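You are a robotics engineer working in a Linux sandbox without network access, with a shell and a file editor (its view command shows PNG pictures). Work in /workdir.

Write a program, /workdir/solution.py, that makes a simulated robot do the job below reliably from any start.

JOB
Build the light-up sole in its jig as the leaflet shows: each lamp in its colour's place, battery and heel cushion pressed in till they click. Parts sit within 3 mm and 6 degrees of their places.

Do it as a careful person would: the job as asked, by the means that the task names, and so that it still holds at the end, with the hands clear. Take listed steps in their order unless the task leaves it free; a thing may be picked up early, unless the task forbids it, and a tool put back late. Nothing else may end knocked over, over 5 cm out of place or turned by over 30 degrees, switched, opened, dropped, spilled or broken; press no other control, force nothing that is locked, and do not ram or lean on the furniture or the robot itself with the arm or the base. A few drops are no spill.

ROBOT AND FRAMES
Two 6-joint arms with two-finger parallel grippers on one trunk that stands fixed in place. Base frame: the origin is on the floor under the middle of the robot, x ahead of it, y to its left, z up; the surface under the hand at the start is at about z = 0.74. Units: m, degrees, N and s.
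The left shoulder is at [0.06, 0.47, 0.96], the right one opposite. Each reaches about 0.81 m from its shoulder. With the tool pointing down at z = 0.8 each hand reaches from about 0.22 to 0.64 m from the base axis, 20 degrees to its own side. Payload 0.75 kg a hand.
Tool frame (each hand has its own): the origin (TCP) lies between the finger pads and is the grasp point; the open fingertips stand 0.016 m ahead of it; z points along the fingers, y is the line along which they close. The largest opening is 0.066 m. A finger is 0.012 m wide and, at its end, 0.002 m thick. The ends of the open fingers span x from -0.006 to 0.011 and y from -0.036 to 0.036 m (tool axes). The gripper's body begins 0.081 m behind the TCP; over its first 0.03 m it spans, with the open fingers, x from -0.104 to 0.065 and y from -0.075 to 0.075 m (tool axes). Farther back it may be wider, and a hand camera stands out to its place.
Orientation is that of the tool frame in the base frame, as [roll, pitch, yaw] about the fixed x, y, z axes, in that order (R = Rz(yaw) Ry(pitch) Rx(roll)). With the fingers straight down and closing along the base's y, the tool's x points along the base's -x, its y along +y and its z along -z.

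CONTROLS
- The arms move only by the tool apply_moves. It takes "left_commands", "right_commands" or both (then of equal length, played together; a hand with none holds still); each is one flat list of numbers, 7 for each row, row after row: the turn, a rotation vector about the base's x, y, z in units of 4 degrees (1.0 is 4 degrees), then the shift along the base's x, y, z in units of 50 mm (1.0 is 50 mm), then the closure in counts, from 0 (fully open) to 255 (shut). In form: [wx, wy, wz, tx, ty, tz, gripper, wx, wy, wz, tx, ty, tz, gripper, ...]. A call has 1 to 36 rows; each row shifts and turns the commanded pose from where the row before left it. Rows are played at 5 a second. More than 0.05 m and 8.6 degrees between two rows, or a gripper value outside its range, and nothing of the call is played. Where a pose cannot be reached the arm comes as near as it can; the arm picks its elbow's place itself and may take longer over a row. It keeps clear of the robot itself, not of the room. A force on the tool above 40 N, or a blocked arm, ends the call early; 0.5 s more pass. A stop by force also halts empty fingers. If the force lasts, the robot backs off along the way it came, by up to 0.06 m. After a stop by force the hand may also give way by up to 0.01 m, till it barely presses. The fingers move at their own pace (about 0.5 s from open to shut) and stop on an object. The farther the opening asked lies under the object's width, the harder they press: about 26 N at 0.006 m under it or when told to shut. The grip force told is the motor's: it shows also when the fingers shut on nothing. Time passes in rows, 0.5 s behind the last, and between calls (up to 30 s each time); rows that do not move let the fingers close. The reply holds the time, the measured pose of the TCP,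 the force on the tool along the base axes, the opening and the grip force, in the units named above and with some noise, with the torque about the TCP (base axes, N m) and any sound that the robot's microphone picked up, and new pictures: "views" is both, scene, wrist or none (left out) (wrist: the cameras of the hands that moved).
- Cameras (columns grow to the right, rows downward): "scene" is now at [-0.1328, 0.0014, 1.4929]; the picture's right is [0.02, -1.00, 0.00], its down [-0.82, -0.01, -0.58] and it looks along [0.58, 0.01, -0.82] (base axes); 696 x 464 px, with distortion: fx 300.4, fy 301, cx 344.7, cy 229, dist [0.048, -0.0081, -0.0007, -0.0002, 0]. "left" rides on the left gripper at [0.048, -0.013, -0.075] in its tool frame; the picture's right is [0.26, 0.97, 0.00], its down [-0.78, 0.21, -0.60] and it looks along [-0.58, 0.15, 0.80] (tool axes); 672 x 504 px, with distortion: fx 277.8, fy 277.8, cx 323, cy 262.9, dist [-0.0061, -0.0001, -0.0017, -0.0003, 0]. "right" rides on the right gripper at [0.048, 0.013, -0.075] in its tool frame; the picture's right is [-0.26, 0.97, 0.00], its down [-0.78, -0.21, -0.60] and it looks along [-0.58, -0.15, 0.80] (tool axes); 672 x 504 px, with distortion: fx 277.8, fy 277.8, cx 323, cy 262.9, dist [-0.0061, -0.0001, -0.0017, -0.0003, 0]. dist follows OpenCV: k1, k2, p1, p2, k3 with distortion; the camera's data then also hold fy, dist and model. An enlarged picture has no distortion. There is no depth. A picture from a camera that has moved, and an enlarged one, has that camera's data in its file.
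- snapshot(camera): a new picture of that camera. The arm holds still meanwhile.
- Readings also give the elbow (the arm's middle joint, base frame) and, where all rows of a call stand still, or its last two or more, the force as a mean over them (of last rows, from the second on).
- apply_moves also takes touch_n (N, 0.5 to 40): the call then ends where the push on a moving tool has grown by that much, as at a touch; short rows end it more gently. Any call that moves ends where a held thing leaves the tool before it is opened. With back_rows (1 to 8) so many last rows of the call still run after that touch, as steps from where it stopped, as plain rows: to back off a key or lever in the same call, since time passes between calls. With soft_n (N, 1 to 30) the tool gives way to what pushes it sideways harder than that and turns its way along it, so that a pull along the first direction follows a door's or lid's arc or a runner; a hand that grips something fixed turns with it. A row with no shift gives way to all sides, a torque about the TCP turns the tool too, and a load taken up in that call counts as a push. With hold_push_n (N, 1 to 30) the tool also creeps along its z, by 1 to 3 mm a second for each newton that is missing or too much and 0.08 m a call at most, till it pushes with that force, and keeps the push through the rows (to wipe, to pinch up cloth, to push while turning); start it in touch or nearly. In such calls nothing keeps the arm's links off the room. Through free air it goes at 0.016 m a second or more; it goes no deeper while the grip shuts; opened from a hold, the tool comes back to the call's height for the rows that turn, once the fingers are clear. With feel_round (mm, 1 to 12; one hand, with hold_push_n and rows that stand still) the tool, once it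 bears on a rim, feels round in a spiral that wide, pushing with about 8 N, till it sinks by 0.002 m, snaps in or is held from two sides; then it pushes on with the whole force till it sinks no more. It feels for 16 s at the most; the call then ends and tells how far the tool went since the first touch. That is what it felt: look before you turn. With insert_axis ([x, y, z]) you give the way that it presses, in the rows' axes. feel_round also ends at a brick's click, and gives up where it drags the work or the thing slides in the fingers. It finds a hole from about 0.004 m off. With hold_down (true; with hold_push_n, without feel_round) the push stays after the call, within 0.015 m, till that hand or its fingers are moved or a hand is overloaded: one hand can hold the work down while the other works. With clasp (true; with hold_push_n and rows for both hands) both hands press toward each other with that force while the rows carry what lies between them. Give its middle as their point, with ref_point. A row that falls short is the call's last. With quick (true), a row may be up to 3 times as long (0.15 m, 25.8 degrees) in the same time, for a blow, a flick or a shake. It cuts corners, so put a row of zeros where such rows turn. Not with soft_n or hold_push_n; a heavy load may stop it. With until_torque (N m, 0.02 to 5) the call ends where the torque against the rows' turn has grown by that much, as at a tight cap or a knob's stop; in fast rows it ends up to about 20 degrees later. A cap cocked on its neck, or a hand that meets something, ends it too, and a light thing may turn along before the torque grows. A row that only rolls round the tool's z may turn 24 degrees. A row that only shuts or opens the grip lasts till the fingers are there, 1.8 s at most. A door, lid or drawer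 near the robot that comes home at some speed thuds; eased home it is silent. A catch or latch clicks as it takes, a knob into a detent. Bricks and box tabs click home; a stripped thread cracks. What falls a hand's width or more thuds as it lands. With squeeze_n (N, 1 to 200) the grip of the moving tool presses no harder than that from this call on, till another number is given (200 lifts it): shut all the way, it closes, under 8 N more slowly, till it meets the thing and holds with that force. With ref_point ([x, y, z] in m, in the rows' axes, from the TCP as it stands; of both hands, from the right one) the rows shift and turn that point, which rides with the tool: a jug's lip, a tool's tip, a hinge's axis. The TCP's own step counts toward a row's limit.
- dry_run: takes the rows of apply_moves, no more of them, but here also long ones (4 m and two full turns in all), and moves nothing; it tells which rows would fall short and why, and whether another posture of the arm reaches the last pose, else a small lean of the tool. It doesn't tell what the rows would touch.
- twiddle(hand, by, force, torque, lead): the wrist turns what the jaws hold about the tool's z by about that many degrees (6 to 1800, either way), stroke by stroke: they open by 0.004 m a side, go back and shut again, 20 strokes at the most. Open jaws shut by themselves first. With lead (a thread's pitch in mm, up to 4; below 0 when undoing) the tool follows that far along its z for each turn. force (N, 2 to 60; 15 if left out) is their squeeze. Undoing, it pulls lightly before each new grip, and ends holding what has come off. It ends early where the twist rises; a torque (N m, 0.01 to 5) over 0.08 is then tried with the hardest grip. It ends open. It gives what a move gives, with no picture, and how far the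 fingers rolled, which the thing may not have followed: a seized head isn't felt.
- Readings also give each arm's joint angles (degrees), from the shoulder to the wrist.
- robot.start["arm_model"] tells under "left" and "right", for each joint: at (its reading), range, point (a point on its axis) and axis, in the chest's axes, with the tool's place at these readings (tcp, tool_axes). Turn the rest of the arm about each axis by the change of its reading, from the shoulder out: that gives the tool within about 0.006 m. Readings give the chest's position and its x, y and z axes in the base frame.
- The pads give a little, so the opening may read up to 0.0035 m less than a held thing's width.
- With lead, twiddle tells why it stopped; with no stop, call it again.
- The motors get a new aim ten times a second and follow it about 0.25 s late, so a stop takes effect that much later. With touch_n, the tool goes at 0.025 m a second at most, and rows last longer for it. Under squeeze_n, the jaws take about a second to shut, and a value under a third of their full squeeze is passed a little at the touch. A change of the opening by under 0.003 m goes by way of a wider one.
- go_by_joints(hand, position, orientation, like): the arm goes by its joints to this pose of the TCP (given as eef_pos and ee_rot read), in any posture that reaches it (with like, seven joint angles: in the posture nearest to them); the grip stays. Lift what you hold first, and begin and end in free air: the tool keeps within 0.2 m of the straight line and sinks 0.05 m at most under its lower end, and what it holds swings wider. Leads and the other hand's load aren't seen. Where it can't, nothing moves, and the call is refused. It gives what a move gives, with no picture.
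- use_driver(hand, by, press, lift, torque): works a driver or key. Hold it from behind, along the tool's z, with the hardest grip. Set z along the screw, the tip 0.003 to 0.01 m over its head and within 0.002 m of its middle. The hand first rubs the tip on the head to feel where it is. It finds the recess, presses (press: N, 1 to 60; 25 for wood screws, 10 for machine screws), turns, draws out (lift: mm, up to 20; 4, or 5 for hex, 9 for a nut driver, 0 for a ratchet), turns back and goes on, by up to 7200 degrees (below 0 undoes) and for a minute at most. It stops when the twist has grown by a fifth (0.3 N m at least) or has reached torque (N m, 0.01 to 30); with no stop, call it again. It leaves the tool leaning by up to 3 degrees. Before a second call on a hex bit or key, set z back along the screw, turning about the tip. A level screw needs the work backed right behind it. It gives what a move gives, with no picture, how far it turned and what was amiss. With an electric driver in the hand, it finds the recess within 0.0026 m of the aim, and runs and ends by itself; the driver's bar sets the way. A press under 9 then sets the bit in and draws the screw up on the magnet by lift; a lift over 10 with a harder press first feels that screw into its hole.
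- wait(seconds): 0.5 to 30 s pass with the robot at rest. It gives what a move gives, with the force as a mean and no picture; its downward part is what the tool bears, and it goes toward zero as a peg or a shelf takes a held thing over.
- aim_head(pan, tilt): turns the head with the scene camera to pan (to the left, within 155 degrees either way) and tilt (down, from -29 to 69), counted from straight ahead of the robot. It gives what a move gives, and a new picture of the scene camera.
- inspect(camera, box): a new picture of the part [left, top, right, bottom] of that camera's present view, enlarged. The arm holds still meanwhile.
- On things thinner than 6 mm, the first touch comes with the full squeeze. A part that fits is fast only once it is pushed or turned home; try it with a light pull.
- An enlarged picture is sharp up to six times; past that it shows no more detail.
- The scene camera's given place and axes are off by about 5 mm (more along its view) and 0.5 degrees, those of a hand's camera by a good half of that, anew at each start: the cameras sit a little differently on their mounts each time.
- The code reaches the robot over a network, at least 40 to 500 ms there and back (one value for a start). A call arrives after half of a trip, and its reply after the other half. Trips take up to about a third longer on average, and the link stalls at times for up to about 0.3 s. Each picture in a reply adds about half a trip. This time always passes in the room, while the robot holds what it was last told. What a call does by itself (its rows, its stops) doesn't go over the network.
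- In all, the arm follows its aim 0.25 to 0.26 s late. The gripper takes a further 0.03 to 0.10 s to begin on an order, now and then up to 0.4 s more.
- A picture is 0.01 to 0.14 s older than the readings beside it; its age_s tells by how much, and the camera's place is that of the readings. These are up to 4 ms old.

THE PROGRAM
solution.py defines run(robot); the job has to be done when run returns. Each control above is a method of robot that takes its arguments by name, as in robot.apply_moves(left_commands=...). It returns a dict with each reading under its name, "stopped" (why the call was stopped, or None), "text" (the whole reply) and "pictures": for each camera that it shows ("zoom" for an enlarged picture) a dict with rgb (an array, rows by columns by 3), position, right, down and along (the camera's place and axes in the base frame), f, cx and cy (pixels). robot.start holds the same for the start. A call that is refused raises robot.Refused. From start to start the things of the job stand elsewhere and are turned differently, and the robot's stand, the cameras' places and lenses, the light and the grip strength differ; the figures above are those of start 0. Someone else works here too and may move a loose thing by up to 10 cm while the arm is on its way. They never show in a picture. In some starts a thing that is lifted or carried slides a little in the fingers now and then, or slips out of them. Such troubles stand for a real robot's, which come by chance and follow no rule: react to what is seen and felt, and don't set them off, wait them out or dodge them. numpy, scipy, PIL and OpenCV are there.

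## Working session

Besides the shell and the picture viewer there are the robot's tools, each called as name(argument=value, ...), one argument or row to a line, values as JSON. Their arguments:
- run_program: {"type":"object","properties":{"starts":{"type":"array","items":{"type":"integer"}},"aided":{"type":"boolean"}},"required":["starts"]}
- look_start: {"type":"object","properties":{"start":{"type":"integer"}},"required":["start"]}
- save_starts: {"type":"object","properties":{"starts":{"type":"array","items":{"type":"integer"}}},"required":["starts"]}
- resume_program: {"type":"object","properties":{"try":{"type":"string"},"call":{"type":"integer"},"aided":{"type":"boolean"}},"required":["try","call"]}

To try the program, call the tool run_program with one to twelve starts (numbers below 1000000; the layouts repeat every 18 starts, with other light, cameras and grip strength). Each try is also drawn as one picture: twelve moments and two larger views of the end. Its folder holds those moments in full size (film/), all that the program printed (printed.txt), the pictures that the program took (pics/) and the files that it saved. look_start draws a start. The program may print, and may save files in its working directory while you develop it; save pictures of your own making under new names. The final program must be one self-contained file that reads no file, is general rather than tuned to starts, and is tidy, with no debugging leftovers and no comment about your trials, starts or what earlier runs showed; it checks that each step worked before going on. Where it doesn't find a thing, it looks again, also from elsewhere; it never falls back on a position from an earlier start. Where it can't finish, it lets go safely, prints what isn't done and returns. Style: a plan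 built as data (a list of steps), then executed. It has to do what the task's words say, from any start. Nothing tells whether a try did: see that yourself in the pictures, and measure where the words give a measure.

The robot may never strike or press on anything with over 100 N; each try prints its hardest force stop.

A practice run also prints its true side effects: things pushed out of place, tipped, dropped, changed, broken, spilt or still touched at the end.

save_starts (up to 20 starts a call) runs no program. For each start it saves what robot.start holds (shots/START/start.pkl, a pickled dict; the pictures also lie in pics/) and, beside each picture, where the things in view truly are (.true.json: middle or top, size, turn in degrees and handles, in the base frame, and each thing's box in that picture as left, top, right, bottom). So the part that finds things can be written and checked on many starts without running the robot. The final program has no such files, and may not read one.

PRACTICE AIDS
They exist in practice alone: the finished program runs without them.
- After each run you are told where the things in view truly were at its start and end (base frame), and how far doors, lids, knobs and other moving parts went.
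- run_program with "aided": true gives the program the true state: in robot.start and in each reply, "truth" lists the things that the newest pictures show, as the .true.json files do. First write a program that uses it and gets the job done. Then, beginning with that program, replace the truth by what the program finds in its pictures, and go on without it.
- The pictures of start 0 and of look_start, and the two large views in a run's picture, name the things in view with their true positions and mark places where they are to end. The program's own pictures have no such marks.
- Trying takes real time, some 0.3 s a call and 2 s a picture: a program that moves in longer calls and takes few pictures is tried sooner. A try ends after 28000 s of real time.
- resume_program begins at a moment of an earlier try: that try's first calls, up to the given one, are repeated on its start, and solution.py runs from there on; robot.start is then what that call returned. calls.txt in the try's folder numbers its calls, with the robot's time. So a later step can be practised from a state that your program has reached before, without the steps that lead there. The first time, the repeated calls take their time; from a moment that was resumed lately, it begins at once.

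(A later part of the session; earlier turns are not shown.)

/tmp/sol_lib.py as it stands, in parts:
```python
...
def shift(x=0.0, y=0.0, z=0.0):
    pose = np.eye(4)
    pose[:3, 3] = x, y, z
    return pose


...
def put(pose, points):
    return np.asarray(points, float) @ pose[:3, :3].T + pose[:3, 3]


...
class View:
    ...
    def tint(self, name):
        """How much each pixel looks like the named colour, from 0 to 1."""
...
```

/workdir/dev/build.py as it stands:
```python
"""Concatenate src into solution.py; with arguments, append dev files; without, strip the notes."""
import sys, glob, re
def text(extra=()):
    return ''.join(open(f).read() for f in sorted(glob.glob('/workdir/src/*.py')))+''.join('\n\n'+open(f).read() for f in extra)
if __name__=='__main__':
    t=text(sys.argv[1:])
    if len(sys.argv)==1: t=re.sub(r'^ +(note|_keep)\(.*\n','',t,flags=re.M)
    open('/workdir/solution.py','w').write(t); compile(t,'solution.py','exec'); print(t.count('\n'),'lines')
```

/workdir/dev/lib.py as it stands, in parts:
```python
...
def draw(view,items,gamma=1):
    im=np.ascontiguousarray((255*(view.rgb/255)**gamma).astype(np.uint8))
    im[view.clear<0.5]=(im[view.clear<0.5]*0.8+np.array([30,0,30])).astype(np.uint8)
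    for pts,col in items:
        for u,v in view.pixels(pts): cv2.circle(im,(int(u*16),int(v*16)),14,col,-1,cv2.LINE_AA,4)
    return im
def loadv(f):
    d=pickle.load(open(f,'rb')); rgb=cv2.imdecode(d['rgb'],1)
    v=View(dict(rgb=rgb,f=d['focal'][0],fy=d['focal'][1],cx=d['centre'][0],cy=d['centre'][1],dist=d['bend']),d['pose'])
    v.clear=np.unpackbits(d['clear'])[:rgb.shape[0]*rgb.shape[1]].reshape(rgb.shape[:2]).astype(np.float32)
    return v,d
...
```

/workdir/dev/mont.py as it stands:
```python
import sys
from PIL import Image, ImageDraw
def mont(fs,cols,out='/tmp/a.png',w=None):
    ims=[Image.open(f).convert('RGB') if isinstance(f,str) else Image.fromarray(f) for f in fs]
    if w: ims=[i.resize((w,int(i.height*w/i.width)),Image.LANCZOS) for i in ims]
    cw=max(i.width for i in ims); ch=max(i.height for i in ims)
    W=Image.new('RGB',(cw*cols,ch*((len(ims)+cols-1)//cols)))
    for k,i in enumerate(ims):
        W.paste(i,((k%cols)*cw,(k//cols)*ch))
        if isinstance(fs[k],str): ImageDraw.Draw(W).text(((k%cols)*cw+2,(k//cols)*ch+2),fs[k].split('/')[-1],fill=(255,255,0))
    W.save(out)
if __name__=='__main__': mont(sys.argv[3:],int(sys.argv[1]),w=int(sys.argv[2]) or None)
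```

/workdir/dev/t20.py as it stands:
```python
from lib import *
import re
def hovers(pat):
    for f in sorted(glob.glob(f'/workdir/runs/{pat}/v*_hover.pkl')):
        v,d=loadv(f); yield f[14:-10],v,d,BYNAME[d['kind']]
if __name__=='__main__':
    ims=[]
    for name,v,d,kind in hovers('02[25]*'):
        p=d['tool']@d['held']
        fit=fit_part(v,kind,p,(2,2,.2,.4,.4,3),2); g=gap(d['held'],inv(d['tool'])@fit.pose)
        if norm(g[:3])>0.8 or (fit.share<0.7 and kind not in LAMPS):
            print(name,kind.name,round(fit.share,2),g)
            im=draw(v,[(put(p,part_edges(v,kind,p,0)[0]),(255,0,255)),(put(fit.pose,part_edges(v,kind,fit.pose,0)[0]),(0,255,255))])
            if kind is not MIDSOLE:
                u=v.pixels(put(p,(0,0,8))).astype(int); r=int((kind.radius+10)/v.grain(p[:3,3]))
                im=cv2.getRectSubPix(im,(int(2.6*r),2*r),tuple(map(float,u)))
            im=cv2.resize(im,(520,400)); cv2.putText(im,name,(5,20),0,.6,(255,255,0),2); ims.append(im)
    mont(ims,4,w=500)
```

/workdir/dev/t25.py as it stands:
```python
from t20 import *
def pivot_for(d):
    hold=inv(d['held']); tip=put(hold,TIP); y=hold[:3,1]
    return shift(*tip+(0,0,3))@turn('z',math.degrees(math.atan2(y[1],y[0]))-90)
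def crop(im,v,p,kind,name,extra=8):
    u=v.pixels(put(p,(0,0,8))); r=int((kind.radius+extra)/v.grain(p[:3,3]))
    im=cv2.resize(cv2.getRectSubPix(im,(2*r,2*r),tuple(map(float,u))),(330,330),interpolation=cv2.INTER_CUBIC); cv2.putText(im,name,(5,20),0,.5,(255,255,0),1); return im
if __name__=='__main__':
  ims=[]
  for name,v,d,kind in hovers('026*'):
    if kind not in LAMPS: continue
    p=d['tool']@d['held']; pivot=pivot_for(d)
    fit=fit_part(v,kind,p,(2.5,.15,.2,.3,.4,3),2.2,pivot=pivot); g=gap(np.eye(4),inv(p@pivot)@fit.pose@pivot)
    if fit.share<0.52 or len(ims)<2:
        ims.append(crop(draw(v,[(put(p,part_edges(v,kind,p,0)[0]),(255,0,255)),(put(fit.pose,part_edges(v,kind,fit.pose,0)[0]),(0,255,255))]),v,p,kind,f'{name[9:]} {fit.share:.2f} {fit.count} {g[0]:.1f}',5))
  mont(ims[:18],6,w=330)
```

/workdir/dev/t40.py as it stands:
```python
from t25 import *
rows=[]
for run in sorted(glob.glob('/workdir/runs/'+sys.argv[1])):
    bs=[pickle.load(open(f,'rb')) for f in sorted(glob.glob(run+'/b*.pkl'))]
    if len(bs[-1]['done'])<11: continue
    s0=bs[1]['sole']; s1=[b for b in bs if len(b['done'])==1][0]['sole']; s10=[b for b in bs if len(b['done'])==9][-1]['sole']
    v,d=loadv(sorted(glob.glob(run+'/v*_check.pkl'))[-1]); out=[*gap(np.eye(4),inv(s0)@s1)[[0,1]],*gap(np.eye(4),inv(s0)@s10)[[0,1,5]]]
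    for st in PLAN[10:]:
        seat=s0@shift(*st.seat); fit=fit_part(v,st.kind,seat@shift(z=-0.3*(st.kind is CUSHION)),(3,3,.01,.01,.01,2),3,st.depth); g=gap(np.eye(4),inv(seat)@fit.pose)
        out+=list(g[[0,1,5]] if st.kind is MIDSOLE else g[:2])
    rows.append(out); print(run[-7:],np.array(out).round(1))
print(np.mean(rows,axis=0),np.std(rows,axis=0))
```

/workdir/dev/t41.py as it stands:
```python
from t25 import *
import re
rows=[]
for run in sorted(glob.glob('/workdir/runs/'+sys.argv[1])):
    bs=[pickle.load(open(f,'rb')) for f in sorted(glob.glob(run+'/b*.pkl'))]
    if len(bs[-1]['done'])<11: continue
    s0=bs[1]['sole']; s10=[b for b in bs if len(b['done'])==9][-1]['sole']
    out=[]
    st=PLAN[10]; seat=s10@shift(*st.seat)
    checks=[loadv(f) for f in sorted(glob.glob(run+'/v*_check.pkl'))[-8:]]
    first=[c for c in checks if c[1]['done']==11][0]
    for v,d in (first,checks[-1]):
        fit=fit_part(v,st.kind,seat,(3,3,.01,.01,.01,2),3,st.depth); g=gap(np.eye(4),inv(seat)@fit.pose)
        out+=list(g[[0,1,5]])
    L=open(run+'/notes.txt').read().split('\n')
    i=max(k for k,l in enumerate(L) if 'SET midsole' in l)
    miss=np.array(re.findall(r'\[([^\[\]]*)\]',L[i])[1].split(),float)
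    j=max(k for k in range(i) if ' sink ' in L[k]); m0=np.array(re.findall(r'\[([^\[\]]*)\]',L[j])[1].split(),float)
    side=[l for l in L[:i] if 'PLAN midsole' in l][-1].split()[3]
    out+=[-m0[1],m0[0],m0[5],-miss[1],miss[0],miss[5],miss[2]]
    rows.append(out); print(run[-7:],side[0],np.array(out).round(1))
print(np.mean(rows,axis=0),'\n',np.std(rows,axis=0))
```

run_program(
  starts=[91,92,93,94,95,96,97,98,99,100,101,102],
)

```text
start 91: the program ran to its end; ended at 1002 s after 532 calls; force stops 0; side effects: none; picture: runs/030_start91/film.png
truly, at the start (base frame, m): flasher module middle [0.522, 0.222, 0.745], turned 109.0 degrees; sole stiffener middle [0.641, 0.236, 0.747], turned 179.0 degrees; forefoot pad middle [0.492, 0.312, 0.747], turned -132.0 degrees; lamp capsule middle [0.619, -0.251, 0.747], turned -71.0 degrees; lamp capsule middle [0.395, 0.023, 0.747], turned 58.0 degrees; lamp capsule middle [0.647, -0.204, 0.747], turned 80.0 degrees; lamp capsule middle [0.535, -0.27, 0.747], turned 128.0 degrees; lamp capsule middle [0.576, -0.165, 0.747], turned 132.0 degrees; lamp capsule middle [0.475, -0.055, 0.747], turned 158.0 degrees; midsole middle [0.371, -0.213, 0.748], turned 112.0 degrees; flasher battery middle [0.563, 0.382, 0.745], turned -112.0 degrees; heel cushion middle [0.762, 0.32, 0.745], turned 173.0 degrees; outsole middle [0.555, 0.03, 0.755], turned -90.0 degrees
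truly, at the end (base frame, m): flasher module middle [0.555, 0.101, 0.761], turned 90.0 degrees; sole stiffener middle [0.554, 0.04, 0.763], turned 90.0 degrees; lamp capsule middle [0.529, 0.062, 0.763], turned -11.0 degrees; lamp capsule middle [0.585, -0.026, 0.763], turned 38.0 degrees; lamp capsule middle [0.524, -0.026, 0.763], turned 88.0 degrees; lamp capsule middle [0.523, 0.018, 0.763], turned 168.0 degrees; midsole middle [0.554, 0.031, 0.77], turned -90.0 degrees; heel cushion middle [0.554, 0.102, 0.78], turned 121.0 degrees
The sole is built.

start 92: the program ran to its end; ended at 769 s after 453 calls; force stops 0; side effects: none; picture: runs/030_start92/film.png
truly, at the start (base frame, m): flasher module middle [0.442, 0.056, 0.745], turned 88.0 degrees; sole stiffener middle [0.405, 0.419, 0.747], turned -103.0 degrees; forefoot pad middle [0.576, 0.441, 0.747], turned -160.0 degrees; lamp capsule middle [0.383, -0.094, 0.747], turned 99.0 degrees; lamp capsule middle [0.458, 0.218, 0.747], turned -168.0 degrees; lamp capsule middle [0.325, -0.077, 0.747], turned 91.0 degrees; lamp capsule middle [0.459, -0.05, 0.747], turned -6.0 degrees; lamp capsule middle [0.424, 0.169, 0.747], turned 26.0 degrees; lamp capsule middle [0.307, 0.126, 0.747], turned -107.0 degrees; midsole middle [0.571, -0.237, 0.748], turned 46.0 degrees; flasher battery middle [0.578, 0.31, 0.745], turned -65.0 degrees; heel cushion middle [0.438, 0.295, 0.745], turned 112.0 degrees; outsole middle [0.555, 0.13, 0.755], turned -90.0 degrees
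truly, at the end (base frame, m): flasher module middle [0.556, 0.201, 0.761], turned 89.0 degrees; sole stiffener middle [0.554, 0.141, 0.763], turned -91.0 degrees; lamp capsule middle [0.582, 0.118, 0.763], turned 121.0 degrees; lamp capsule middle [0.585, 0.074, 0.763], turned -178.0 degrees; lamp capsule middle [0.577, 0.162, 0.763], turned 123.0 degrees; lamp capsule middle [0.524, 0.075, 0.763], turned 25.0 degrees; lamp capsule middle [0.53, 0.163, 0.763], turned 12.0 degrees; lamp capsule middle [0.524, 0.119, 0.763], turned -117.0 degrees; midsole middle [0.554, 0.131, 0.77], turned -90.0 degrees; flasher battery middle [0.556, 0.201, 0.766], turned -92.0 degrees; heel cushion middle [0.555, 0.202, 0.78], turned 147.0 degrees
The sole is built.

start 93: the program ran to its end; ended at 932 s after 498 calls; force stops 0; side effects: none; picture: runs/030_start93/film.png
truly, at the start (base frame, m): flasher module middle [0.421, 0.102, 0.745], turned 93.0 degrees; sole stiffener middle [0.321, 0.323, 0.747], turned 24.0 degrees; forefoot pad middle [0.474, 0.218, 0.747], turned -114.0 degrees; lamp capsule middle [0.356, -0.268, 0.747], turned -108.0 degrees; lamp capsule middle [0.447, -0.206, 0.747], turned -166.0 degrees; lamp capsule middle [0.337, -0.081, 0.747], turned -168.0 degrees; lamp capsule middle [0.478, -0.171, 0.747], turned -153.0 degrees; lamp capsule middle [0.366, -0.232, 0.747], turned -45.0 degrees; midsole middle [0.582, -0.268, 0.748], turned -107.0 degrees; flasher battery middle [0.388, 0.339, 0.745], turned -71.0 degrees; heel cushion middle [0.636, 0.217, 0.745], turned -136.0 degrees; outsole middle [0.555, 0.03, 0.755], turned -90.0 degrees
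truly, at the end (base frame, m): flasher module middle [0.555, 0.101, 0.761], turned 90.0 degrees; sole stiffener middle [0.554, 0.041, 0.763], turned 89.0 degrees; forefoot pad middle [0.555, -0.028, 0.763], turned -90.0 degrees; lamp capsule middle [0.53, 0.062, 0.763], turned 9.0 degrees; lamp capsule middle [0.525, -0.026, 0.763], turned -156.0 degrees; lamp capsule middle [0.577, 0.062, 0.763], turned -151.0 degrees; lamp capsule middle [0.524, 0.018, 0.763], turned 4.0 degrees; midsole middle [0.553, 0.03, 0.77], turned -90.0 degrees; flasher battery middle [0.555, 0.101, 0.766], turned -89.0 degrees; heel cushion middle [0.554, 0.101, 0.78], turned -144.0 degrees
The sole is built.

start 94: the program ran to its end; ended at 912 s after 536 calls; force stops 0; side effects: none; picture: runs/030_start94/film.png
truly, at the start (base frame, m): flasher module middle [0.599, 0.237, 0.745], turned 151.0 degrees; sole stiffener middle [0.362, 0.019, 0.747], turned -1.0 degrees; forefoot pad middle [0.707, 0.287, 0.747], turned 167.0 degrees; lamp capsule middle [0.448, -0.037, 0.747], turned 180.0 degrees; lamp capsule middle [0.39, -0.361, 0.747], turned -168.0 degrees; lamp capsule middle [0.33, -0.024, 0.747], turned 52.0 degrees; lamp capsule middle [0.433, -0.002, 0.747], turned 65.0 degrees; lamp capsule middle [0.454, -0.19, 0.747], turned 142.0 degrees; lamp capsule middle [0.379, -0.214, 0.747], turned -40.0 degrees; midsole middle [0.532, -0.341, 0.748], turned -84.0 degrees; flasher battery middle [0.398, 0.262, 0.745], turned -99.0 degrees; heel cushion middle [0.473, 0.243, 0.745], turned -49.0 degrees; outsole middle [0.555, -0.02, 0.755], turned -90.0 degrees
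truly, at the end (base frame, m): flasher module middle [0.554, 0.051, 0.761], turned 90.0 degrees; sole stiffener middle [0.553, -0.009, 0.763], turned -90.0 degrees; forefoot pad middle [0.555, -0.078, 0.763], turned 90.0 degrees; lamp capsule middle [0.523, -0.032, 0.763], turned -127.0 degrees; lamp capsule middle [0.524, -0.076, 0.763], turned 25.0 degrees; lamp capsule middle [0.529, 0.013, 0.763], turned -176.0 degrees; lamp capsule middle [0.585, -0.075, 0.763], turned -34.0 degrees; midsole middle [0.553, -0.019, 0.77], turned -90.0 degrees; flasher battery middle [0.554, 0.051, 0.766], turned -90.0 degrees; heel cushion middle [0.553, 0.052, 0.78], turned -69.0 degrees
Looking again: the jaws missed the green lamp.
The sole is built.

start 95: the program ran to its end; ended at 866 s after 519 calls; force stops 0; side effects: none; picture: runs/030_start95/film.png
truly, at the start (base frame, m): flasher module middle [0.276, 0.178, 0.745], turned 35.0 degrees; sole stiffener middle [0.522, 0.111, 0.747], turned -163.0 degrees; forefoot pad middle [0.714, 0.31, 0.747], turned -133.0 degrees; lamp capsule middle [0.459, 0.02, 0.747], turned 109.0 degrees; lamp capsule middle [0.444, -0.459, 0.747], turned -169.0 degrees; lamp capsule middle [0.431, -0.214, 0.747], turned 15.0 degrees; lamp capsule middle [0.548, -0.257, 0.747], turned 15.0 degrees; lamp capsule middle [0.446, -0.259, 0.747], turned -118.0 degrees; lamp capsule middle [0.435, -0.106, 0.747], turned 20.0 degrees; midsole middle [0.719, -0.402, 0.748], turned 175.0 degrees; flasher battery middle [0.411, 0.247, 0.745], turned -122.0 degrees; heel cushion middle [0.418, 0.083, 0.745], turned -23.0 degrees; outsole middle [0.555, -0.07, 0.755], turned -90.0 degrees
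truly, at the end (base frame, m): flasher module middle [0.553, 0.0, 0.761], turned -89.0 degrees; sole stiffener middle [0.553, -0.06, 0.763], turned -89.0 degrees; forefoot pad middle [0.556, -0.129, 0.763], turned 91.0 degrees; lamp capsule middle [0.581, -0.083, 0.763], turned 76.0 degrees; lamp capsule middle [0.523, -0.084, 0.763], turned -149.0 degrees; lamp capsule middle [0.525, -0.127, 0.763], turned 26.0 degrees; lamp capsule middle [0.529, -0.039, 0.763], turned -108.0 degrees; lamp capsule middle [0.586, -0.127, 0.763], turned 0.0 degrees; midsole middle [0.553, -0.071, 0.77], turned -89.0 degrees; flasher battery middle [0.553, 0.0, 0.766], turned 92.0 degrees; heel cushion middle [0.552, 0.0, 0.78], turned -31.0 degrees
Looking again: the red lamp is no longer where it was.
The sole is built.

start 96: the program ran to its end; ended at 1013 s after 560 calls; force stops 0; side effects: none; picture: runs/030_start96/film.png
truly, at the start (base frame, m): flasher module middle [0.682, 0.234, 0.745], turned 149.0 degrees; sole stiffener middle [0.397, 0.274, 0.747], turned 3.0 degrees; forefoot pad middle [0.361, 0.366, 0.747], turned -91.0 degrees; lamp capsule middle [0.433, -0.078, 0.747], turned 142.0 degrees; lamp capsule middle [0.58, -0.227, 0.747], turned -180.0 degrees; lamp capsule middle [0.447, 0.055, 0.747], turned -84.0 degrees; lamp capsule middle [0.529, 0.307, 0.747], turned 174.0 degrees; lamp capsule middle [0.396, 0.085, 0.747], turned 106.0 degrees; lamp capsule middle [0.666, 0.073, 0.747], turned -49.0 degrees; midsole middle [0.709, -0.225, 0.748], turned 54.0 degrees; flasher battery middle [0.404, 0.342, 0.745], turned -97.0 degrees; heel cushion middle [0.421, 0.515, 0.745], turned 17.0 degrees; outsole middle [0.555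, 0.13, 0.755], turned -90.0 degrees
truly, at the end (base frame, m): flasher module middle [0.555, 0.202, 0.761], turned 90.0 degrees; sole stiffener middle [0.554, 0.142, 0.763], turned 90.0 degrees; forefoot pad middle [0.555, 0.073, 0.763], turned -90.0 degrees; lamp capsule middle [0.529, 0.163, 0.763], turned 162.0 degrees; lamp capsule middle [0.523, 0.119, 0.763], turned -141.0 degrees; lamp capsule middle [0.577, 0.163, 0.763], turned -64.0 degrees; lamp capsule middle [0.524, 0.075, 0.763], turned 167.0 degrees; lamp capsule middle [0.582, 0.119, 0.763], turned 136.0 degrees; lamp capsule middle [0.586, 0.075, 0.763], turned 6.0 degrees; midsole middle [0.554, 0.131, 0.77], turned -90.0 degrees; flasher battery middle [0.555, 0.202, 0.766], turned -91.0 degrees; heel cushion middle [0.554, 0.202, 0.78], turned -70.0 degrees
Putting the flasher module back: the flasher module has slid in the fingers.
The sole is built.

start 97: the program ran to its end; ended at 844 s after 480 calls; force stops 0; side effects: none; picture: runs/030_start97/film.png
truly, at the start (base frame, m): flasher module middle [0.355, 0.316, 0.745], turned -156.0 degrees; sole stiffener middle [0.654, 0.147, 0.747], turned 160.0 degrees; forefoot pad middle [0.53, 0.414, 0.747], turned 82.0 degrees; lamp capsule middle [0.453, -0.041, 0.747], turned 99.0 degrees; lamp capsule middle [0.357, -0.245, 0.747], turned -130.0 degrees; lamp capsule middle [0.403, 0.056, 0.747], turned -10.0 degrees; lamp capsule middle [0.458, 0.083, 0.747], turned -89.0 degrees; lamp capsule middle [0.401, 0.017, 0.747], turned 105.0 degrees; lamp capsule middle [0.699, -0.207, 0.747], turned -99.0 degrees; midsole middle [0.543, -0.382, 0.748], turned -179.0 degrees; flasher battery middle [0.396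, 0.253, 0.745], turned -109.0 degrees; heel cushion middle [0.526, 0.209, 0.745], turned -50.0 degrees; outsole middle [0.555, 0.03, 0.755], turned -90.0 degrees
truly, at the end (base frame, m): flasher module middle [0.553, 0.1, 0.761], turned -89.0 degrees; sole stiffener middle [0.553, 0.041, 0.763], turned 91.0 degrees; lamp capsule middle [0.581, 0.018, 0.763], turned 109.0 degrees; lamp capsule middle [0.525, -0.027, 0.763], turned -31.0 degrees; lamp capsule middle [0.576, 0.062, 0.763], turned -79.0 degrees; lamp capsule middle [0.529, 0.061, 0.763], turned 124.0 degrees; lamp capsule middle [0.523, 0.017, 0.763], turned -70.0 degrees; midsole middle [0.553, 0.03, 0.77], turned -89.0 degrees; flasher battery middle [0.553, 0.1, 0.766], turned -89.0 degrees; heel cushion middle [0.553, 0.101, 0.78], turned -69.0 degrees
The sole is built.

start 98: the program ran to its end; ended at 1098 s after 524 calls; force stops 0; side effects: none; picture: runs/030_start98/film.png
truly, at the start (base frame, m): flasher module middle [0.584, 0.233, 0.745], turned -11.0 degrees; sole stiffener middle [0.638, 0.247, 0.747], turned 89.0 degrees; forefoot pad middle [0.439, 0.154, 0.747], turned 161.0 degrees; lamp capsule middle [0.635, 0.071, 0.747], turned -128.0 degrees; lamp capsule middle [0.329, 0.043, 0.747], turned 136.0 degrees; lamp capsule middle [0.522, -0.187, 0.747], turned 94.0 degrees; lamp capsule middle [0.445, 0.045, 0.747], turned 30.0 degrees; lamp capsule middle [0.553, -0.221, 0.747], turned 139.0 degrees; lamp capsule middle [0.401, -0.044, 0.747], turned 23.0 degrees; midsole middle [0.702, -0.304, 0.748], turned 97.0 degrees; flasher battery middle [0.582, 0.391, 0.745], turned -85.0 degrees; heel cushion middle [0.42, 0.331, 0.745], turned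 -172.0 degrees; outsole middle [0.555, 0.03, 0.755], turned -90.0 degrees
truly, at the end (base frame, m): flasher module middle [0.554, 0.101, 0.761], turned -89.0 degrees; sole stiffener middle [0.553, 0.041, 0.763], turned 91.0 degrees; forefoot pad middle [0.556, -0.028, 0.763], turned 91.0 degrees; lamp capsule middle [0.582, 0.018, 0.763], turned -129.0 degrees; lamp capsule middle [0.524, 0.018, 0.763], turned 148.0 degrees; lamp capsule middle [0.525, -0.026, 0.763], turned 96.0 degrees; lamp capsule middle [0.576, 0.062, 0.763], turned 46.0 degrees; lamp capsule middle [0.529, 0.061, 0.763], turned -167.0 degrees; lamp capsule middle [0.587, -0.026, 0.763], turned 24.0 degrees; midsole middle [0.553, 0.03, 0.77], turned -89.0 degrees; heel cushion middle [0.553, 0.101, 0.78], turned 161.0 degrees
Looking again: the right arm was stopped in row 6 (right hand): the held thing left the tool; the commanded pose is now the measured one.
Looking again: the left arm was stopped in row 6 (left hand): the held thing left the tool; the commanded pose is now the measured one.
The sole is built.

start 99: the program ran to its end; ended at 964 s after 491 calls; force stops 0; side effects: none; picture: runs/030_start99/film.png
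truly, at the start (base frame, m): flasher module middle [0.518, 0.337, 0.745], turned -86.0 degrees; sole stiffener middle [0.387, 0.316, 0.747], turned -22.0 degrees; forefoot pad middle [0.624, 0.559, 0.747], turned 6.0 degrees; lamp capsule middle [0.485, -0.252, 0.747], turned 65.0 degrees; lamp capsule middle [0.456, 0.08, 0.747], turned 25.0 degrees; lamp capsule middle [0.585, -0.024, 0.747], turned -81.0 degrees; lamp capsule middle [0.635, 0.091, 0.747], turned -78.0 degrees; lamp capsule middle [0.428, 0.19, 0.747], turned -25.0 degrees; lamp capsule middle [0.402, -0.148, 0.747], turned 103.0 degrees; midsole middle [0.649, -0.262, 0.748], turned 85.0 degrees; flasher battery middle [0.448, 0.377, 0.745], turned -133.0 degrees; heel cushion middle [0.395, 0.489, 0.745], turned 150.0 degrees; outsole middle [0.555, 0.13, 0.755], turned -90.0 degrees; leaflet middle [0.798, 0.136, 0.873], turned -81.0 degrees
truly, at the end (base frame, m): flasher module middle [0.555, 0.202, 0.761], turned -90.0 degrees; sole stiffener middle [0.554, 0.142, 0.763], turned 89.0 degrees; forefoot pad middle [0.555, 0.073, 0.763], turned -91.0 degrees; lamp capsule middle [0.53, 0.163, 0.763], turned 114.0 degrees; lamp capsule middle [0.586, 0.075, 0.763], turned 42.0 degrees; lamp capsule middle [0.524, 0.075, 0.763], turned -21.0 degrees; lamp capsule middle [0.577, 0.163, 0.763], turned -70.0 degrees; lamp capsule middle [0.582, 0.119, 0.763], turned -26.0 degrees; lamp capsule middle [0.524, 0.119, 0.763], turned 100.0 degrees; midsole middle [0.553, 0.13, 0.77], turned -90.0 degrees; flasher battery middle [0.555, 0.202, 0.766], turned -90.0 degrees; heel cushion middle [0.554, 0.201, 0.78], turned 149.0 degrees
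The sole is built.

start 100: the program ran to its end; ended at 908 s after 502 calls; force stops 0; side effects: none; picture: runs/030_start100/film.png
truly, at the start (base frame, m): flasher module middle [0.457, 0.099, 0.745], turned -142.0 degrees; sole stiffener middle [0.386, -0.013, 0.747], turned -112.0 degrees; forefoot pad middle [0.609, 0.157, 0.747], turned -41.0 degrees; lamp capsule middle [0.438, -0.157, 0.747], turned 65.0 degrees; lamp capsule middle [0.459, -0.003, 0.747], turned 104.0 degrees; lamp capsule middle [0.568, -0.415, 0.747], turned 150.0 degrees; lamp capsule middle [0.428, -0.093, 0.747], turned -51.0 degrees; lamp capsule middle [0.441, -0.302, 0.747], turned -1.0 degrees; lamp capsule middle [0.311, -0.335, 0.747], turned 97.0 degrees; midsole middle [0.607, -0.3, 0.748], turned -2.0 degrees; flasher battery middle [0.543, 0.113, 0.745], turned -63.0 degrees; heel cushion middle [0.433, 0.193, 0.745], turned 91.0 degrees; outsole middle [0.555, -0.07, 0.755], turned -90.0 degrees
truly, at the end (base frame, m): flasher module middle [0.554, 0.0, 0.761], turned -89.0 degrees; sole stiffener middle [0.553, -0.06, 0.763], turned -90.0 degrees; forefoot pad middle [0.556, -0.129, 0.763], turned -89.0 degrees; lamp capsule middle [0.581, -0.083, 0.763], turned 64.0 degrees; lamp capsule middle [0.586, -0.127, 0.763], turned 83.0 degrees; lamp capsule middle [0.525, -0.128, 0.763], turned 178.0 degrees; lamp capsule middle [0.576, -0.039, 0.763], turned -39.0 degrees; lamp capsule middle [0.529, -0.04, 0.763], turned 33.0 degrees; lamp capsule middle [0.523, -0.084, 0.763], turned 136.0 degrees; midsole middle [0.554, -0.072, 0.77], turned -89.0 degrees; flasher battery middle [0.554, 0.0, 0.766], turned -89.0 degrees; heel cushion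 middle [0.553, -0.001, 0.78], turned 102.0 degrees
Looking again: the green lamp is no longer where it was.
Looking again: the green lamp is no longer where it was.
Looking again: the green lamp is no longer where it was.
Looking again: the green lamp is no longer where it was.
The sole is built.

start 101: the program ran to its end; ended at 825 s after 500 calls; force stops 0; side effects: none; picture: runs/030_start101/film.png
truly, at the start (base frame, m): flasher module middle [0.547, 0.231, 0.745], turned 154.0 degrees; sole stiffener middle [0.371, -0.056, 0.747], turned -26.0 degrees; forefoot pad middle [0.657, 0.164, 0.747], turned -150.0 degrees; lamp capsule middle [0.376, -0.103, 0.747], turned -60.0 degrees; lamp capsule middle [0.486, -0.22, 0.747], turned 119.0 degrees; lamp capsule middle [0.664, -0.091, 0.747], turned 176.0 degrees; lamp capsule middle [0.514, -0.265, 0.747], turned -133.0 degrees; lamp capsule middle [0.455, -0.06, 0.747], turned -128.0 degrees; lamp capsule middle [0.536, -0.218, 0.747], turned 77.0 degrees; midsole middle [0.671, -0.322, 0.748], turned 113.0 degrees; flasher battery middle [0.452, 0.183, 0.745], turned -64.0 degrees; heel cushion middle [0.304, 0.074, 0.745], turned 118.0 degrees; outsole middle [0.555, -0.02, 0.755], turned -90.0 degrees
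truly, at the end (base frame, m): flasher module middle [0.554, 0.05, 0.761], turned 91.0 degrees; sole stiffener middle [0.553, -0.01, 0.763], turned -90.0 degrees; forefoot pad middle [0.556, -0.079, 0.763], turned 90.0 degrees; lamp capsule middle [0.529, 0.011, 0.764], turned -39.0 degrees; lamp capsule middle [0.523, -0.033, 0.763], turned 140.0 degrees; lamp capsule middle [0.525, -0.077, 0.763], turned 127.0 degrees; lamp capsule middle [0.576, 0.012, 0.763], turned -82.0 degrees; midsole middle [0.553, -0.02, 0.77], turned -89.0 degrees; flasher battery middle [0.554, 0.05, 0.766], turned -90.0 degrees; heel cushion middle [0.553, 0.051, 0.78], turned 137.0 degrees
The sole is built.

start 102: the program ran to its end; ended at 796 s after 476 calls; force stops 0; side effects: none; picture: runs/030_start102/film.png
truly, at the start (base frame, m): flasher module middle [0.392, 0.011, 0.745], turned 134.0 degrees; sole stiffener middle [0.427, -0.104, 0.747], turned -134.0 degrees; forefoot pad middle [0.535, 0.2, 0.747], turned 70.0 degrees; lamp capsule middle [0.307, -0.188, 0.747], turned -176.0 degrees; lamp capsule middle [0.291, -0.14, 0.747], turned 30.0 degrees; lamp capsule middle [0.354, -0.179, 0.747], turned 66.0 degrees; lamp capsule middle [0.406, -0.175, 0.747], turned 77.0 degrees; lamp capsule middle [0.646, -0.165, 0.747], turned 62.0 degrees; lamp capsule middle [0.626, -0.263, 0.747], turned 27.0 degrees; midsole middle [0.516, -0.308, 0.748], turned 119.0 degrees; flasher battery middle [0.612, 0.275, 0.745], turned -65.0 degrees; heel cushion middle [0.375, 0.195, 0.745], turned -99.0 degrees; outsole middle [0.555, -0.02, 0.755], turned -90.0 degrees
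truly, at the end (base frame, m): flasher module middle [0.555, 0.051, 0.761], turned 90.0 degrees; sole stiffener middle [0.553, -0.009, 0.763], turned -90.0 degrees; forefoot pad middle [0.555, -0.078, 0.763], turned 90.0 degrees; lamp capsule middle [0.529, 0.013, 0.763], turned -125.0 degrees; lamp capsule middle [0.523, -0.031, 0.763], turned 50.0 degrees; lamp capsule middle [0.524, -0.075, 0.763], turned 76.0 degrees; lamp capsule middle [0.577, 0.013, 0.763], turned 129.0 degrees; midsole middle [0.553, -0.019, 0.77], turned -90.0 degrees; flasher battery middle [0.555, 0.051, 0.766], turned -92.0 degrees; heel cushion middle [0.554, 0.052, 0.78], turned -90.0 degrees
The sole is built.
```

```bash
cd /workdir/dev; python3 t40.py '030*'; python3 t41.py '030*'; python3 summ.py 030; ls ../shots | head -3; python3 - <<'EOF'
import json,glob
f=sorted(glob.glob('/workdir/shots/*/pics/*scene*.true.json'))[0]
print(f); print(open(f).read()[:1800])
EOF
```

```text
tart100 [-0.6 -0.3  0.5 -0.7  0.2  2.3 -0.9  1.   2.3 -1.8]
tart101 [ 0.1 -0.   0.8 -0.6  0.3 -0.1 -1.5  0.6 -0.1 -1.8]
tart102 [ 0.5 -0.3 -0.4 -0.5 -0.6 -1.  -1.2  0.1 -0.9 -1. ]
start91 [ 0.   0.   0.4 -0.7 -0.  -0.3 -0.9 -0.2 -0.3 -0.3]
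start92 [-0.6 -0.5 -0.  -0.6 -0.6 -0.9 -0.9 -0.3 -0.9 -0.3]
start93 [ 0.1  0.1  0.4 -0.7 -0.1 -0.  -1.2 -0.3 -0.  -0.4]
start94 [-0.  -0.5 -0.2 -0.4 -0.  -1.1 -1.2  0.5 -1.  -1.5]
start95 [ 0.8 -0.6  0.7 -0.4  0.3  1.7 -1.1  1.5  1.8 -2.6]
start96 [-0.1 -0.2 -0.8 -0.4 -0.2 -0.4 -0.2  0.4 -0.4 -0.4]
start97 [-0.6 -0.4  0.7 -0.7  0.5 -0.  -1.3  0.9  0.  -2. ]
start98 [-0.2 -0.5  0.7 -0.6  0.3 -0.  -1.2  1.   0.  -2. ]
start99 [-0.1 -0.1 -0.7  0.  -0.7  0.1 -1.1 -0.1 -0.  -0.6]
[-0.06 -0.27  0.17 -0.52 -0.04  0.02 -1.05  0.43  0.04 -1.24] [0.42 0.22 0.54 0.19 0.38 0.96 0.31 0.56 0.97 0.78]
tart100 r [ 1.6  0.   0.7  1.7 -0.2  0.8  0.1  0.2 -0.1  1.  -0.1  0.2 -8.4]
tart101 l [-0.8 -0.8  0.2 -0.9 -0.9  0.3 -0.9 -0.5 -0.  -1.4 -0.9  0.1 -8.3]
tart102 l [-0.4 -0.8  0.7 -0.5 -0.7  0.7 -1.1  0.4  0.  -0.9 -0.9  0.  -8.7]
start91 l [-0.1 -0.8  0.2 -0.7 -0.2 -0.2 -0.8 -0.8 -0.1 -0.2 -0.7 -0.  -8.5]
start92 l [-0.  -0.2  0.1 -0.8 -0.4  0.3  0.   0.1  0.  -0.5 -0.2 -0.1 -6.6]
start93 l [-0.5 -1.2  0.4 -0.4 -0.5 -0.2 -1.1 -1.3 -0.2 -0.5 -1.2  0.  -9.1]
start94 l [-0.6 -1.1  0.3 -0.9 -0.8  0.5 -0.4  0.1  0.2 -0.7 -0.9 -0.4 -8.4]
start95 r [ 0.8 -0.9  0.6  1.  -0.7  1.2  0.8 -0.4 -0.1  0.1 -0.5  0.1 -8.2]
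start96 l [ 0.5  0.1  0.2  0.4  0.2  0.6  0.  -0.1  0.1 -0.2 -0.3  0.1 -9.2]
start97 l [-0.2 -0.6  0.3 -0.7 -0.6  0.3 -0.1 -1.  -0.2 -0.1  0.2 -0.  -8. ]
start98 l [-1.  -1.1  0.8 -0.7 -0.6  0.6 -0.1  0.6  0.  -1.2 -1.1  0.  -8.5]
start99 l [ 0.9 -1.   0.4  0.7 -1.1  0.6 -0.1  0.2  0.2  0.7 -1.   0.  -6.8]
[ 0.02 -0.7   0.41 -0.14 -0.53  0.47 -0.31 -0.2  -0.02 -0.34 -0.62  0.02 -8.24] 
 [0.75 0.42 0.23 0.85 0.34 0.37 0.55 0.58 0.13 0.68 0.42 0.14 0.76]
030_start100
 [331] green lamp   r c1 t25 d9.5 SETBACK the green lamp is no longer where it was
 [338] green lamp   r c2 t18 d9.5 SETBACK the green lamp is no longer where it was
 [345] green lamp   r c2 t32 d9.5 SETBACK the green lamp is no longer where it was
 [352] green lamp   r c3 t38 d9.5 SETBACK the green lamp is no longer where it was
 [389] blue lamp    r c1 t25 d9.5 s5 h(1.0 -0.2,-0.1) h(1.0 0.3,-0.0) b(1.0 -0.0,-0.8) SET n7 z-4.1
030_start101
 [379] midsole      r relay c0 t25 d8 s12 h(0.9 2.9,0.8)
030_start102
 [80]  stiffener    r c4 t43 d8 s4 h(1.0 -0.4,-0.0) h(0.7 -0.4,0.0) b(1.0 0.7,-0.8) SET n6 z-4.7
 [134] forefoot pad r c1 t25 d8 s13 h(1.0 0.1,-0.0) h(1.0 -0.0,0.1) b(0.9 0.3,-0.6) SET n3 z-4.7
030_start91
030_start92
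 [259] red lamp     l c1 t25 d9.5 s4 h(0.6 0.2,-0.1) h(0.9 0.3,-0.0) b(1.0 0.2,0.6) SET n7 z-4.9
030_start93
030_start94
 [283] green lamp   r c2 t25 d9.5 s12 SETBACK the jaws missed the green lamp
 [453] midsole      l c1 t32 d12 s13 h(1.0 0.9,0.3) h(1.0 0.1,-0.0) b(0.8 -0.3,0.0) SET n3 z-8.4
030_start95
 [294] red lamp     r c1 t25 d9.5 SETBACK the red lamp is no longer where it was
030_start96
 [56]  green lamp   l relay c12 t50 d5.5 s2 h(0.8 2.9,0.0)
 [77]  flasher modu l c1 t32 d5.5 s3 h(1.0 0.7,-0.2) h(0.3 -0.6,-0.2)
 [516] heel cushion l c1 t25 d6 s6 h(1.0 0.2,-0.3) h(1.0 1.0,0.0) b(1.0 -0.6,0.4) SET n2 z-3.2 PRESS snap
030_start97
 [405] midsole      l c0 t25 d12 s8 h(1.0 -0.6,0.1) h(1.0 0.1,0.0) b(0.9 -0.6,-0.3) SET n6 z-8.0
030_start98
 [395] midsole      r relay c3 t25 d12 s6 h(1.0 -0.1,0.9) SETBACK the right arm was stopped in row 6 (right hand): the held thin
 [435] midsole      l c0 t25 d12 s4 h(1.0 1.9,0.0) SETBACK the left arm was stopped in row 6 (left hand): the held thing 
030_start99
0
1
10
/workdir/shots/0/pics/000_scene.true.json
{"time_s": 0.0, "things": [{"name": "flasher module", "centre": [0.403, 0.099, 0.745], "size": [0.042, 0.034, 0.01], "yaw": 72.0, "tilt": 0, "foot_top_z": [0.74, 0.75], "box": [309, 216, 326, 230]}, {"name": "sole stiffener", "centre": [0.588, 0.345, 0.747], "size": [0.058, 0.015, 0.014], "yaw": 167.0, "tilt": 0, "foot_top_z": [0.74, 0.754], "box": [242, 169, 255, 185]}, {"name": "forefoot pad", "centre": [0.655, 0.228, 0.747], "size": [0.048, 0.03, 0.014], "yaw": -148.0, "tilt": 0, "foot_top_z": [0.74, 0.754], "box": [280, 157, 291, 169]}, {"name": "lamp capsule", "centre": [0.352, -0.193, 0.747], "size": [0.014, 0.014, 0.015], "yaw": 78.0, "tilt": 0, "foot_top_z": [0.74, 0.755], "box": [414, 235, 419, 242]}, {"name": "lamp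 capsule", "centre": [0.499, 0.051, 0.747], "size": [0.014, 0.014, 0.015], "yaw": 55.0, "tilt": 0, "foot_top_z": [0.74, 0.755], "box": [333, 195, 337, 201]}, {"name": "lamp capsule", "centre": [0.535, -0.239, 0.747], "size": [0.014, 0.014, 0.015], "yaw": 109.0, "tilt": 0, "foot_top_z": [0.74, 0.755], "box": [422, 188, 427, 194]}, {"name": "lamp capsule", "centre": [0.408, -0.029, 0.747], "size": [0.014, 0.014, 0.015], "yaw": 159.0, "tilt": 0, "foot_top_z": [0.74, 0.755], "box": [357, 219, 362, 225]}, {"name": "lamp capsule", "centre": [0.459, -0.009, 0.747], "size": [0.014, 0.014, 0.015], "yaw": -132.0, "tilt": 0, "foot_top_z": [0.74, 0.755], "box": [351, 206, 356, 211]}, {"name": "lamp capsule", "centre": [0.444, -0.084, 0.747], "size": [0.014, 0.014, 0.015], "yaw": -163.0, "tilt": 0, "foot_top_z": [0.74, 0.755], "box": [375, 210, 380, 215]}, {"name": "midsole", "centre": [0.61, -0.269, 0.748], "size": [0.204, 0.076, 0.017], "yaw": -93.0, "tilt": 0, "foot_top_z": [0.74, 0.757], "box": [400, 165, 462, 186]}, {"name": "flasher battery", "centre": [0.5
```

```bash
cd /workdir; grep -n -B3 -A3 "SETBACK" runs/030_start100/notes.txt | cut -c1-220 | head -60; cat dev/lib.py; cat dev/t25.py | head -40
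```

```text
283-[331] rise red lamp 1.0 0.02 0.05 0.06
284-[331] rise green lamp 0.0 0.0 0.0 0.0
285-[331] PLAN green lamp right True 0.95 14 tilt 25.0 9.5 27 [ 315.39 -338.33  740.  ] [ 48.99  21.21 136.27 -49.62  33.77 -41.74] [ 50.06  61.61  46.26 -29.98  67.56 -92.92]
286:[333] SETBACK the green lamp is no longer where it was
287-[338] rise flasher module 0.97 -0.48 0.6 0.36
288-[338] rise stiffener 0.92 -0.57 -0.13 0.41
289-[338] rise forefoot pad 1.0 -0.4 0.09 0.32
--
294-[338] rise red lamp 1.0 0.02 0.05 0.06
295-[338] rise green lamp 0.0 0.0 0.0 0.0
296-[338] PLAN green lamp right True 1.54 14 tilt 18.0 9.5 27 [ 315.4  -338.32  740.  ] [ 44.06  19.01 136.87 -40.81  28.9  -54.31] [ 47.73  62.38  42.81 -22.14  69.82 -98.66]
297:[340] SETBACK the green lamp is no longer where it was
298-[345] rise flasher module 0.99 -0.49 0.61 0.38
299-[345] rise stiffener 0.92 -0.57 -0.13 0.41
300-[345] rise forefoot pad 1.0 -0.39 0.09 0.32
--
305-[345] rise red lamp 1.0 0.02 0.05 0.06
306-[345] rise green lamp 0.0 0.0 0.0 0.0
307-[345] PLAN green lamp right True 2.07 14 tilt 32.0 9.5 27 [ 315.38 -338.34  740.  ] [ 52.48  25.75 131.06 -47.41  43.66 -31.86] [ 52.33  61.69  48.62 -37.94  66.62 -86.91]
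308:[347] SETBACK the green lamp is no longer where it was
309-[352] rise flasher module 0.98 -0.48 0.58 0.35
310-[352] rise stiffener 0.92 -0.57 -0.13 0.41
311-[352] rise forefoot pad 1.0 -0.39 0.08 0.33
--
316-[352] rise red lamp 1.0 0.02 0.05 0.06
317-[352] rise green lamp 0.0 0.0 0.0 0.0
318-[352] PLAN green lamp right True 2.82 14 tilt 38.0 9.5 27 [ 315.4  -338.31  740.  ] [ 55.66  28.87 129.12 -49.89  48.95 -26.96] [ 54.16  62.37  49.85 -44.69  66.81 -81.85]
319:[354] SETBACK the green lamp is no longer where it was
320-[359] rise flasher module 0.97 -0.45 0.54 0.38
321-[359] rise stiffener 0.92 -0.57 -0.13 0.41
322-[359] rise forefoot pad 1.0 -0.4 0.09 0.32
import sys; sys.path.insert(0,'/workdir/dev')
import build, pickle, json, glob, time
from mont import mont
open('/tmp/sol_lib.py','w').write(build.text())
exec(compile(build.text(),'/tmp/sol_lib.py','exec'))
np.set_printoptions(precision=2,suppress=True,linewidth=200)
def draw(view,items,gamma=1):
    im=np.ascontiguousarray((255*(view.rgb/255)**gamma).astype(np.uint8))
    im[view.clear<0.5]=(im[view.clear<0.5]*0.8+np.array([30,0,30])).astype(np.uint8)
    for pts,col in items:
        for u,v in view.pixels(pts): cv2.circle(im,(int(u*16),int(v*16)),14,col,-1,cv2.LINE_AA,4)
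    return im
def loadv(f):
    d=pickle.load(open(f,'rb')); rgb=cv2.imdecode(d['rgb'],1)
    v=View(dict(rgb=rgb,f=d['focal'][0],fy=d['focal'][1],cx=d['centre'][0],cy=d['centre'][1],dist=d['bend']),d['pose'])
    v.clear=np.unpackbits(d['clear'])[:rgb.shape[0]*rgb.shape[1]].reshape(rgb.shape[:2]).astype(np.float32)
    return v,d
BYNAME={s.kind.name:s.kind for s in PLAN}
def note(*a): pass
class FakeLink:
    def __init__(s,start): s.readings=start
def joint_log(run,side,lo=0,hi=9999):
    """(call, aims before each row, measured joints)"""
    L=pickle.load(open(f'/workdir/runs/{run}/log.pkl','rb')); st=pickle.load(open('/workdir/shots/0/start.pkl','rb'))
    arm=Arm(FakeLink(st),side); pose=None; out=[]
    for n,name,k,r in L:
        if 'left_eef_pos' in r: arm.link.readings=r
        if name=='go_by_joints' and k['hand']==side:
            pose=shift(*np.array(k['position'])*1e3); pose[:3,:3]=Rotation.from_euler('xyz',k['orientation'],degrees=True).as_matrix()
        if name=='apply_moves' and side+'_commands' in k and pose is not None:
            aims=[]
            for row in np.reshape(k[side+'_commands'],(-1,7)):
                p=pose[:3,3]+row[3:6]*50; pose=nudge(np.r_[0,0,0,row[:3]*4])@pose; pose[:3,3]=p
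                if lo<=n<=hi: aims.append(arm.solve(pose,slack=100))
            if r['stopped']: pose=arm.read_pose()
            if lo<=n<=hi: out.append((n,np.array(aims),arm.joints,r))
    return out
def loadb(f):
    d=pickle.load(open('/workdir/runs/'+f,'rb')); b=Bench.__new__(Bench)
    for k in ('sole','eye','leaflet','span','jig','outsole'): setattr(b,k,d[k])
    b.loose=[Part(BYNAME[n],p) for n,p in d['loose']]; b.done=[PLAN[i] for i in d['done']]
    st=pickle.load(open('/workdir/shots/0/start.pkl','rb')); arms=[Arm(FakeLink(st),s) for s in ('left','right')]
    for a,e in zip(arms,d['errors']): a.errors=e
    return b,arms
def options(b,arms,kind,poses,terrain,top=8,opening=None):
    out=[]
    for g in grasps_of(kind,kind.grips,arms):
        for p in poses:
            tool=p@g.hold; j=g.arm.solve(tool); over=np.maximum(j-JOINT_HIGH,JOINT_LOW-j); placed=put(tool,gripper_points(opening or g.opening))
            c=terrain.clearance(placed); t=placed[:,2].min()-TABLE_Z
            out.append((max(over.max(),0)+max(.5-c,0)+max(1-t,0),g.arm.side,round(180-lean_of(g.hold)),g.risk,g.grip,round(yaw_of(p)),j,round(c,1),round(t,1)))
    for o in sorted(out,key=lambda o:o[0])[:top]: print(round(o[0],2),*o[1:4],tuple(o[4])[2:5],*o[5:])
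from t20 import *
def pivot_for(d):
    hold=inv(d['held']); tip=put(hold,TIP); y=hold[:3,1]
    return shift(*tip+(0,0,3))@turn('z',math.degrees(math.atan2(y[1],y[0]))-90)
def crop(im,v,p,kind,name,extra=8):
    u=v.pixels(put(p,(0,0,8))); r=int((kind.radius+extra)/v.grain(p[:3,3]))
    im=cv2.resize(cv2.getRectSubPix(im,(2*r,2*r),tuple(map(float,u))),(330,330),interpolation=cv2.INTER_CUBIC); cv2.putText(im,name,(5,20),0,.5,(255,255,0),1); return im
if __name__=='__main__':
  ims=[]
  for name,v,d,kind in hovers('026*'):
    if kind not in LAMPS: continue
    p=d['tool']@d['held']; pivot=pivot_for(d)
    fit=fit_part(v,kind,p,(2.5,.15,.2,.3,.4,3),2.2,pivot=pivot); g=gap(np.eye(4),inv(p@pivot)@fit.pose@pivot)
    if fit.share<0.52 or len(ims)<2:
        ims.append(crop(draw(v,[(put(p,part_edges(v,kind,p,0)[0]),(255,0,255)),(put(fit.pose,part_edges(v,kind,fit.pose,0)[0]),(0,255,255))]),v,p,kind,f'{name[9:]} {fit.share:.2f} {fit.count} {g[0]:.1f}',5))
  mont(ims[:18],6,w=330)
```

```bash
cd /workdir/dev; cat > t42.py <<'EOF'
from lib import *
run='/workdir/runs/030_start100'
ims=[]
for n in (333,340,347,354,361):
    f=glob.glob(run+f'/v{n:04d}_right.pkl')
    if not f: continue
    v,d=loadv(f[0]); p=shift(315.4,-338.3,740)
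    ims.append(draw(v,[(put(p,GREEN.corners),(255,255,0))]))
    ims.append(np.dstack([(v.tint('green')*255).astype(np.uint8)]*3))
mont(ims,4,w=400)
EOF
python3 t42.py; sed -n 320,340p ../runs/030_start100/notes.txt | cut -c1-200
```

```text
[359] rise flasher module 0.97 -0.45 0.54 0.38
[359] rise stiffener 0.92 -0.57 -0.13 0.41
[359] rise forefoot pad 1.0 -0.4 0.09 0.32
[359] rise battery 1.0 -0.43 -0.24 0.19
[359] rise blue lamp 0.88 0.32 0.34 0.48
[359] rise red lamp 1.0 0.1 0.14 0.35
[359] rise green lamp 0.98 -0.12 -0.11 0.25
[359] rise red lamp 1.0 0.01 0.05 0.06
[359] rise green lamp 0.0 0.0 0.0 0.0
[359] PLAN green lamp right True 3.44 14 tilt 10.0 9.5 27 [ 315.4  -338.32  740.  ] [ 38.3   18.2  135.47 -24.19  27.59 -65.13] [  44.88   61.98   42.22  -13.12   69.97 -114.23]
[361] loose green lamp 1.0 43 [-0.01  0.04 -0.11  0.04  0.    0.  ] [ 0.5  -0.81  0.  ]
[363]     sink 14.5 [ 5.75  2.75 16.19  0.52 -0.64 -0.27] [-0.35  0.53 -0.34 -0.01 -0.06  0.03]
[364]     sink 13.5 [ 4.03  1.84 14.54  0.3  -0.39  0.04] [-0.38  0.76 -0.7   0.17  0.35 -0.41]
[365]     sink 13.0 [ 2.06  1.11 13.69  0.25 -0.37  0.12] [-0.32  0.76 -0.67  0.12  0.36 -0.41]
[366]     sink 12.5 [ 1.9   1.02 13.37  0.29 -0.48  0.04] [-0.31  0.72 -0.74  0.05  0.37 -0.33]
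[367]     sink 3 [ 0.82  0.75  3.64  0.11 -0.54  0.  ] [-0.11  0.7  -0.72 -0.22  0.51  0.12]
[368]     sink 1 [ 0.61  1.21  2.15  0.41 -0.44  0.08] [-0.15  0.52 -0.71  0.39  0.47 -0.62]
[369]     sink 0 [ 0.54  1.44  0.35  0.46 -0.47  0.07] [-0.12  0.61 -0.72  0.37  0.33 -0.51]
[370] grip green lamp 14 12.5 28.0
[371] held 1.0 29 [-0.14 -0.03 -0.02  0.01 -0.    0.  ]
[375] held 1.0 28 [-0.02  0.02 -0.   -0.01 -0.02  0.  ]
```

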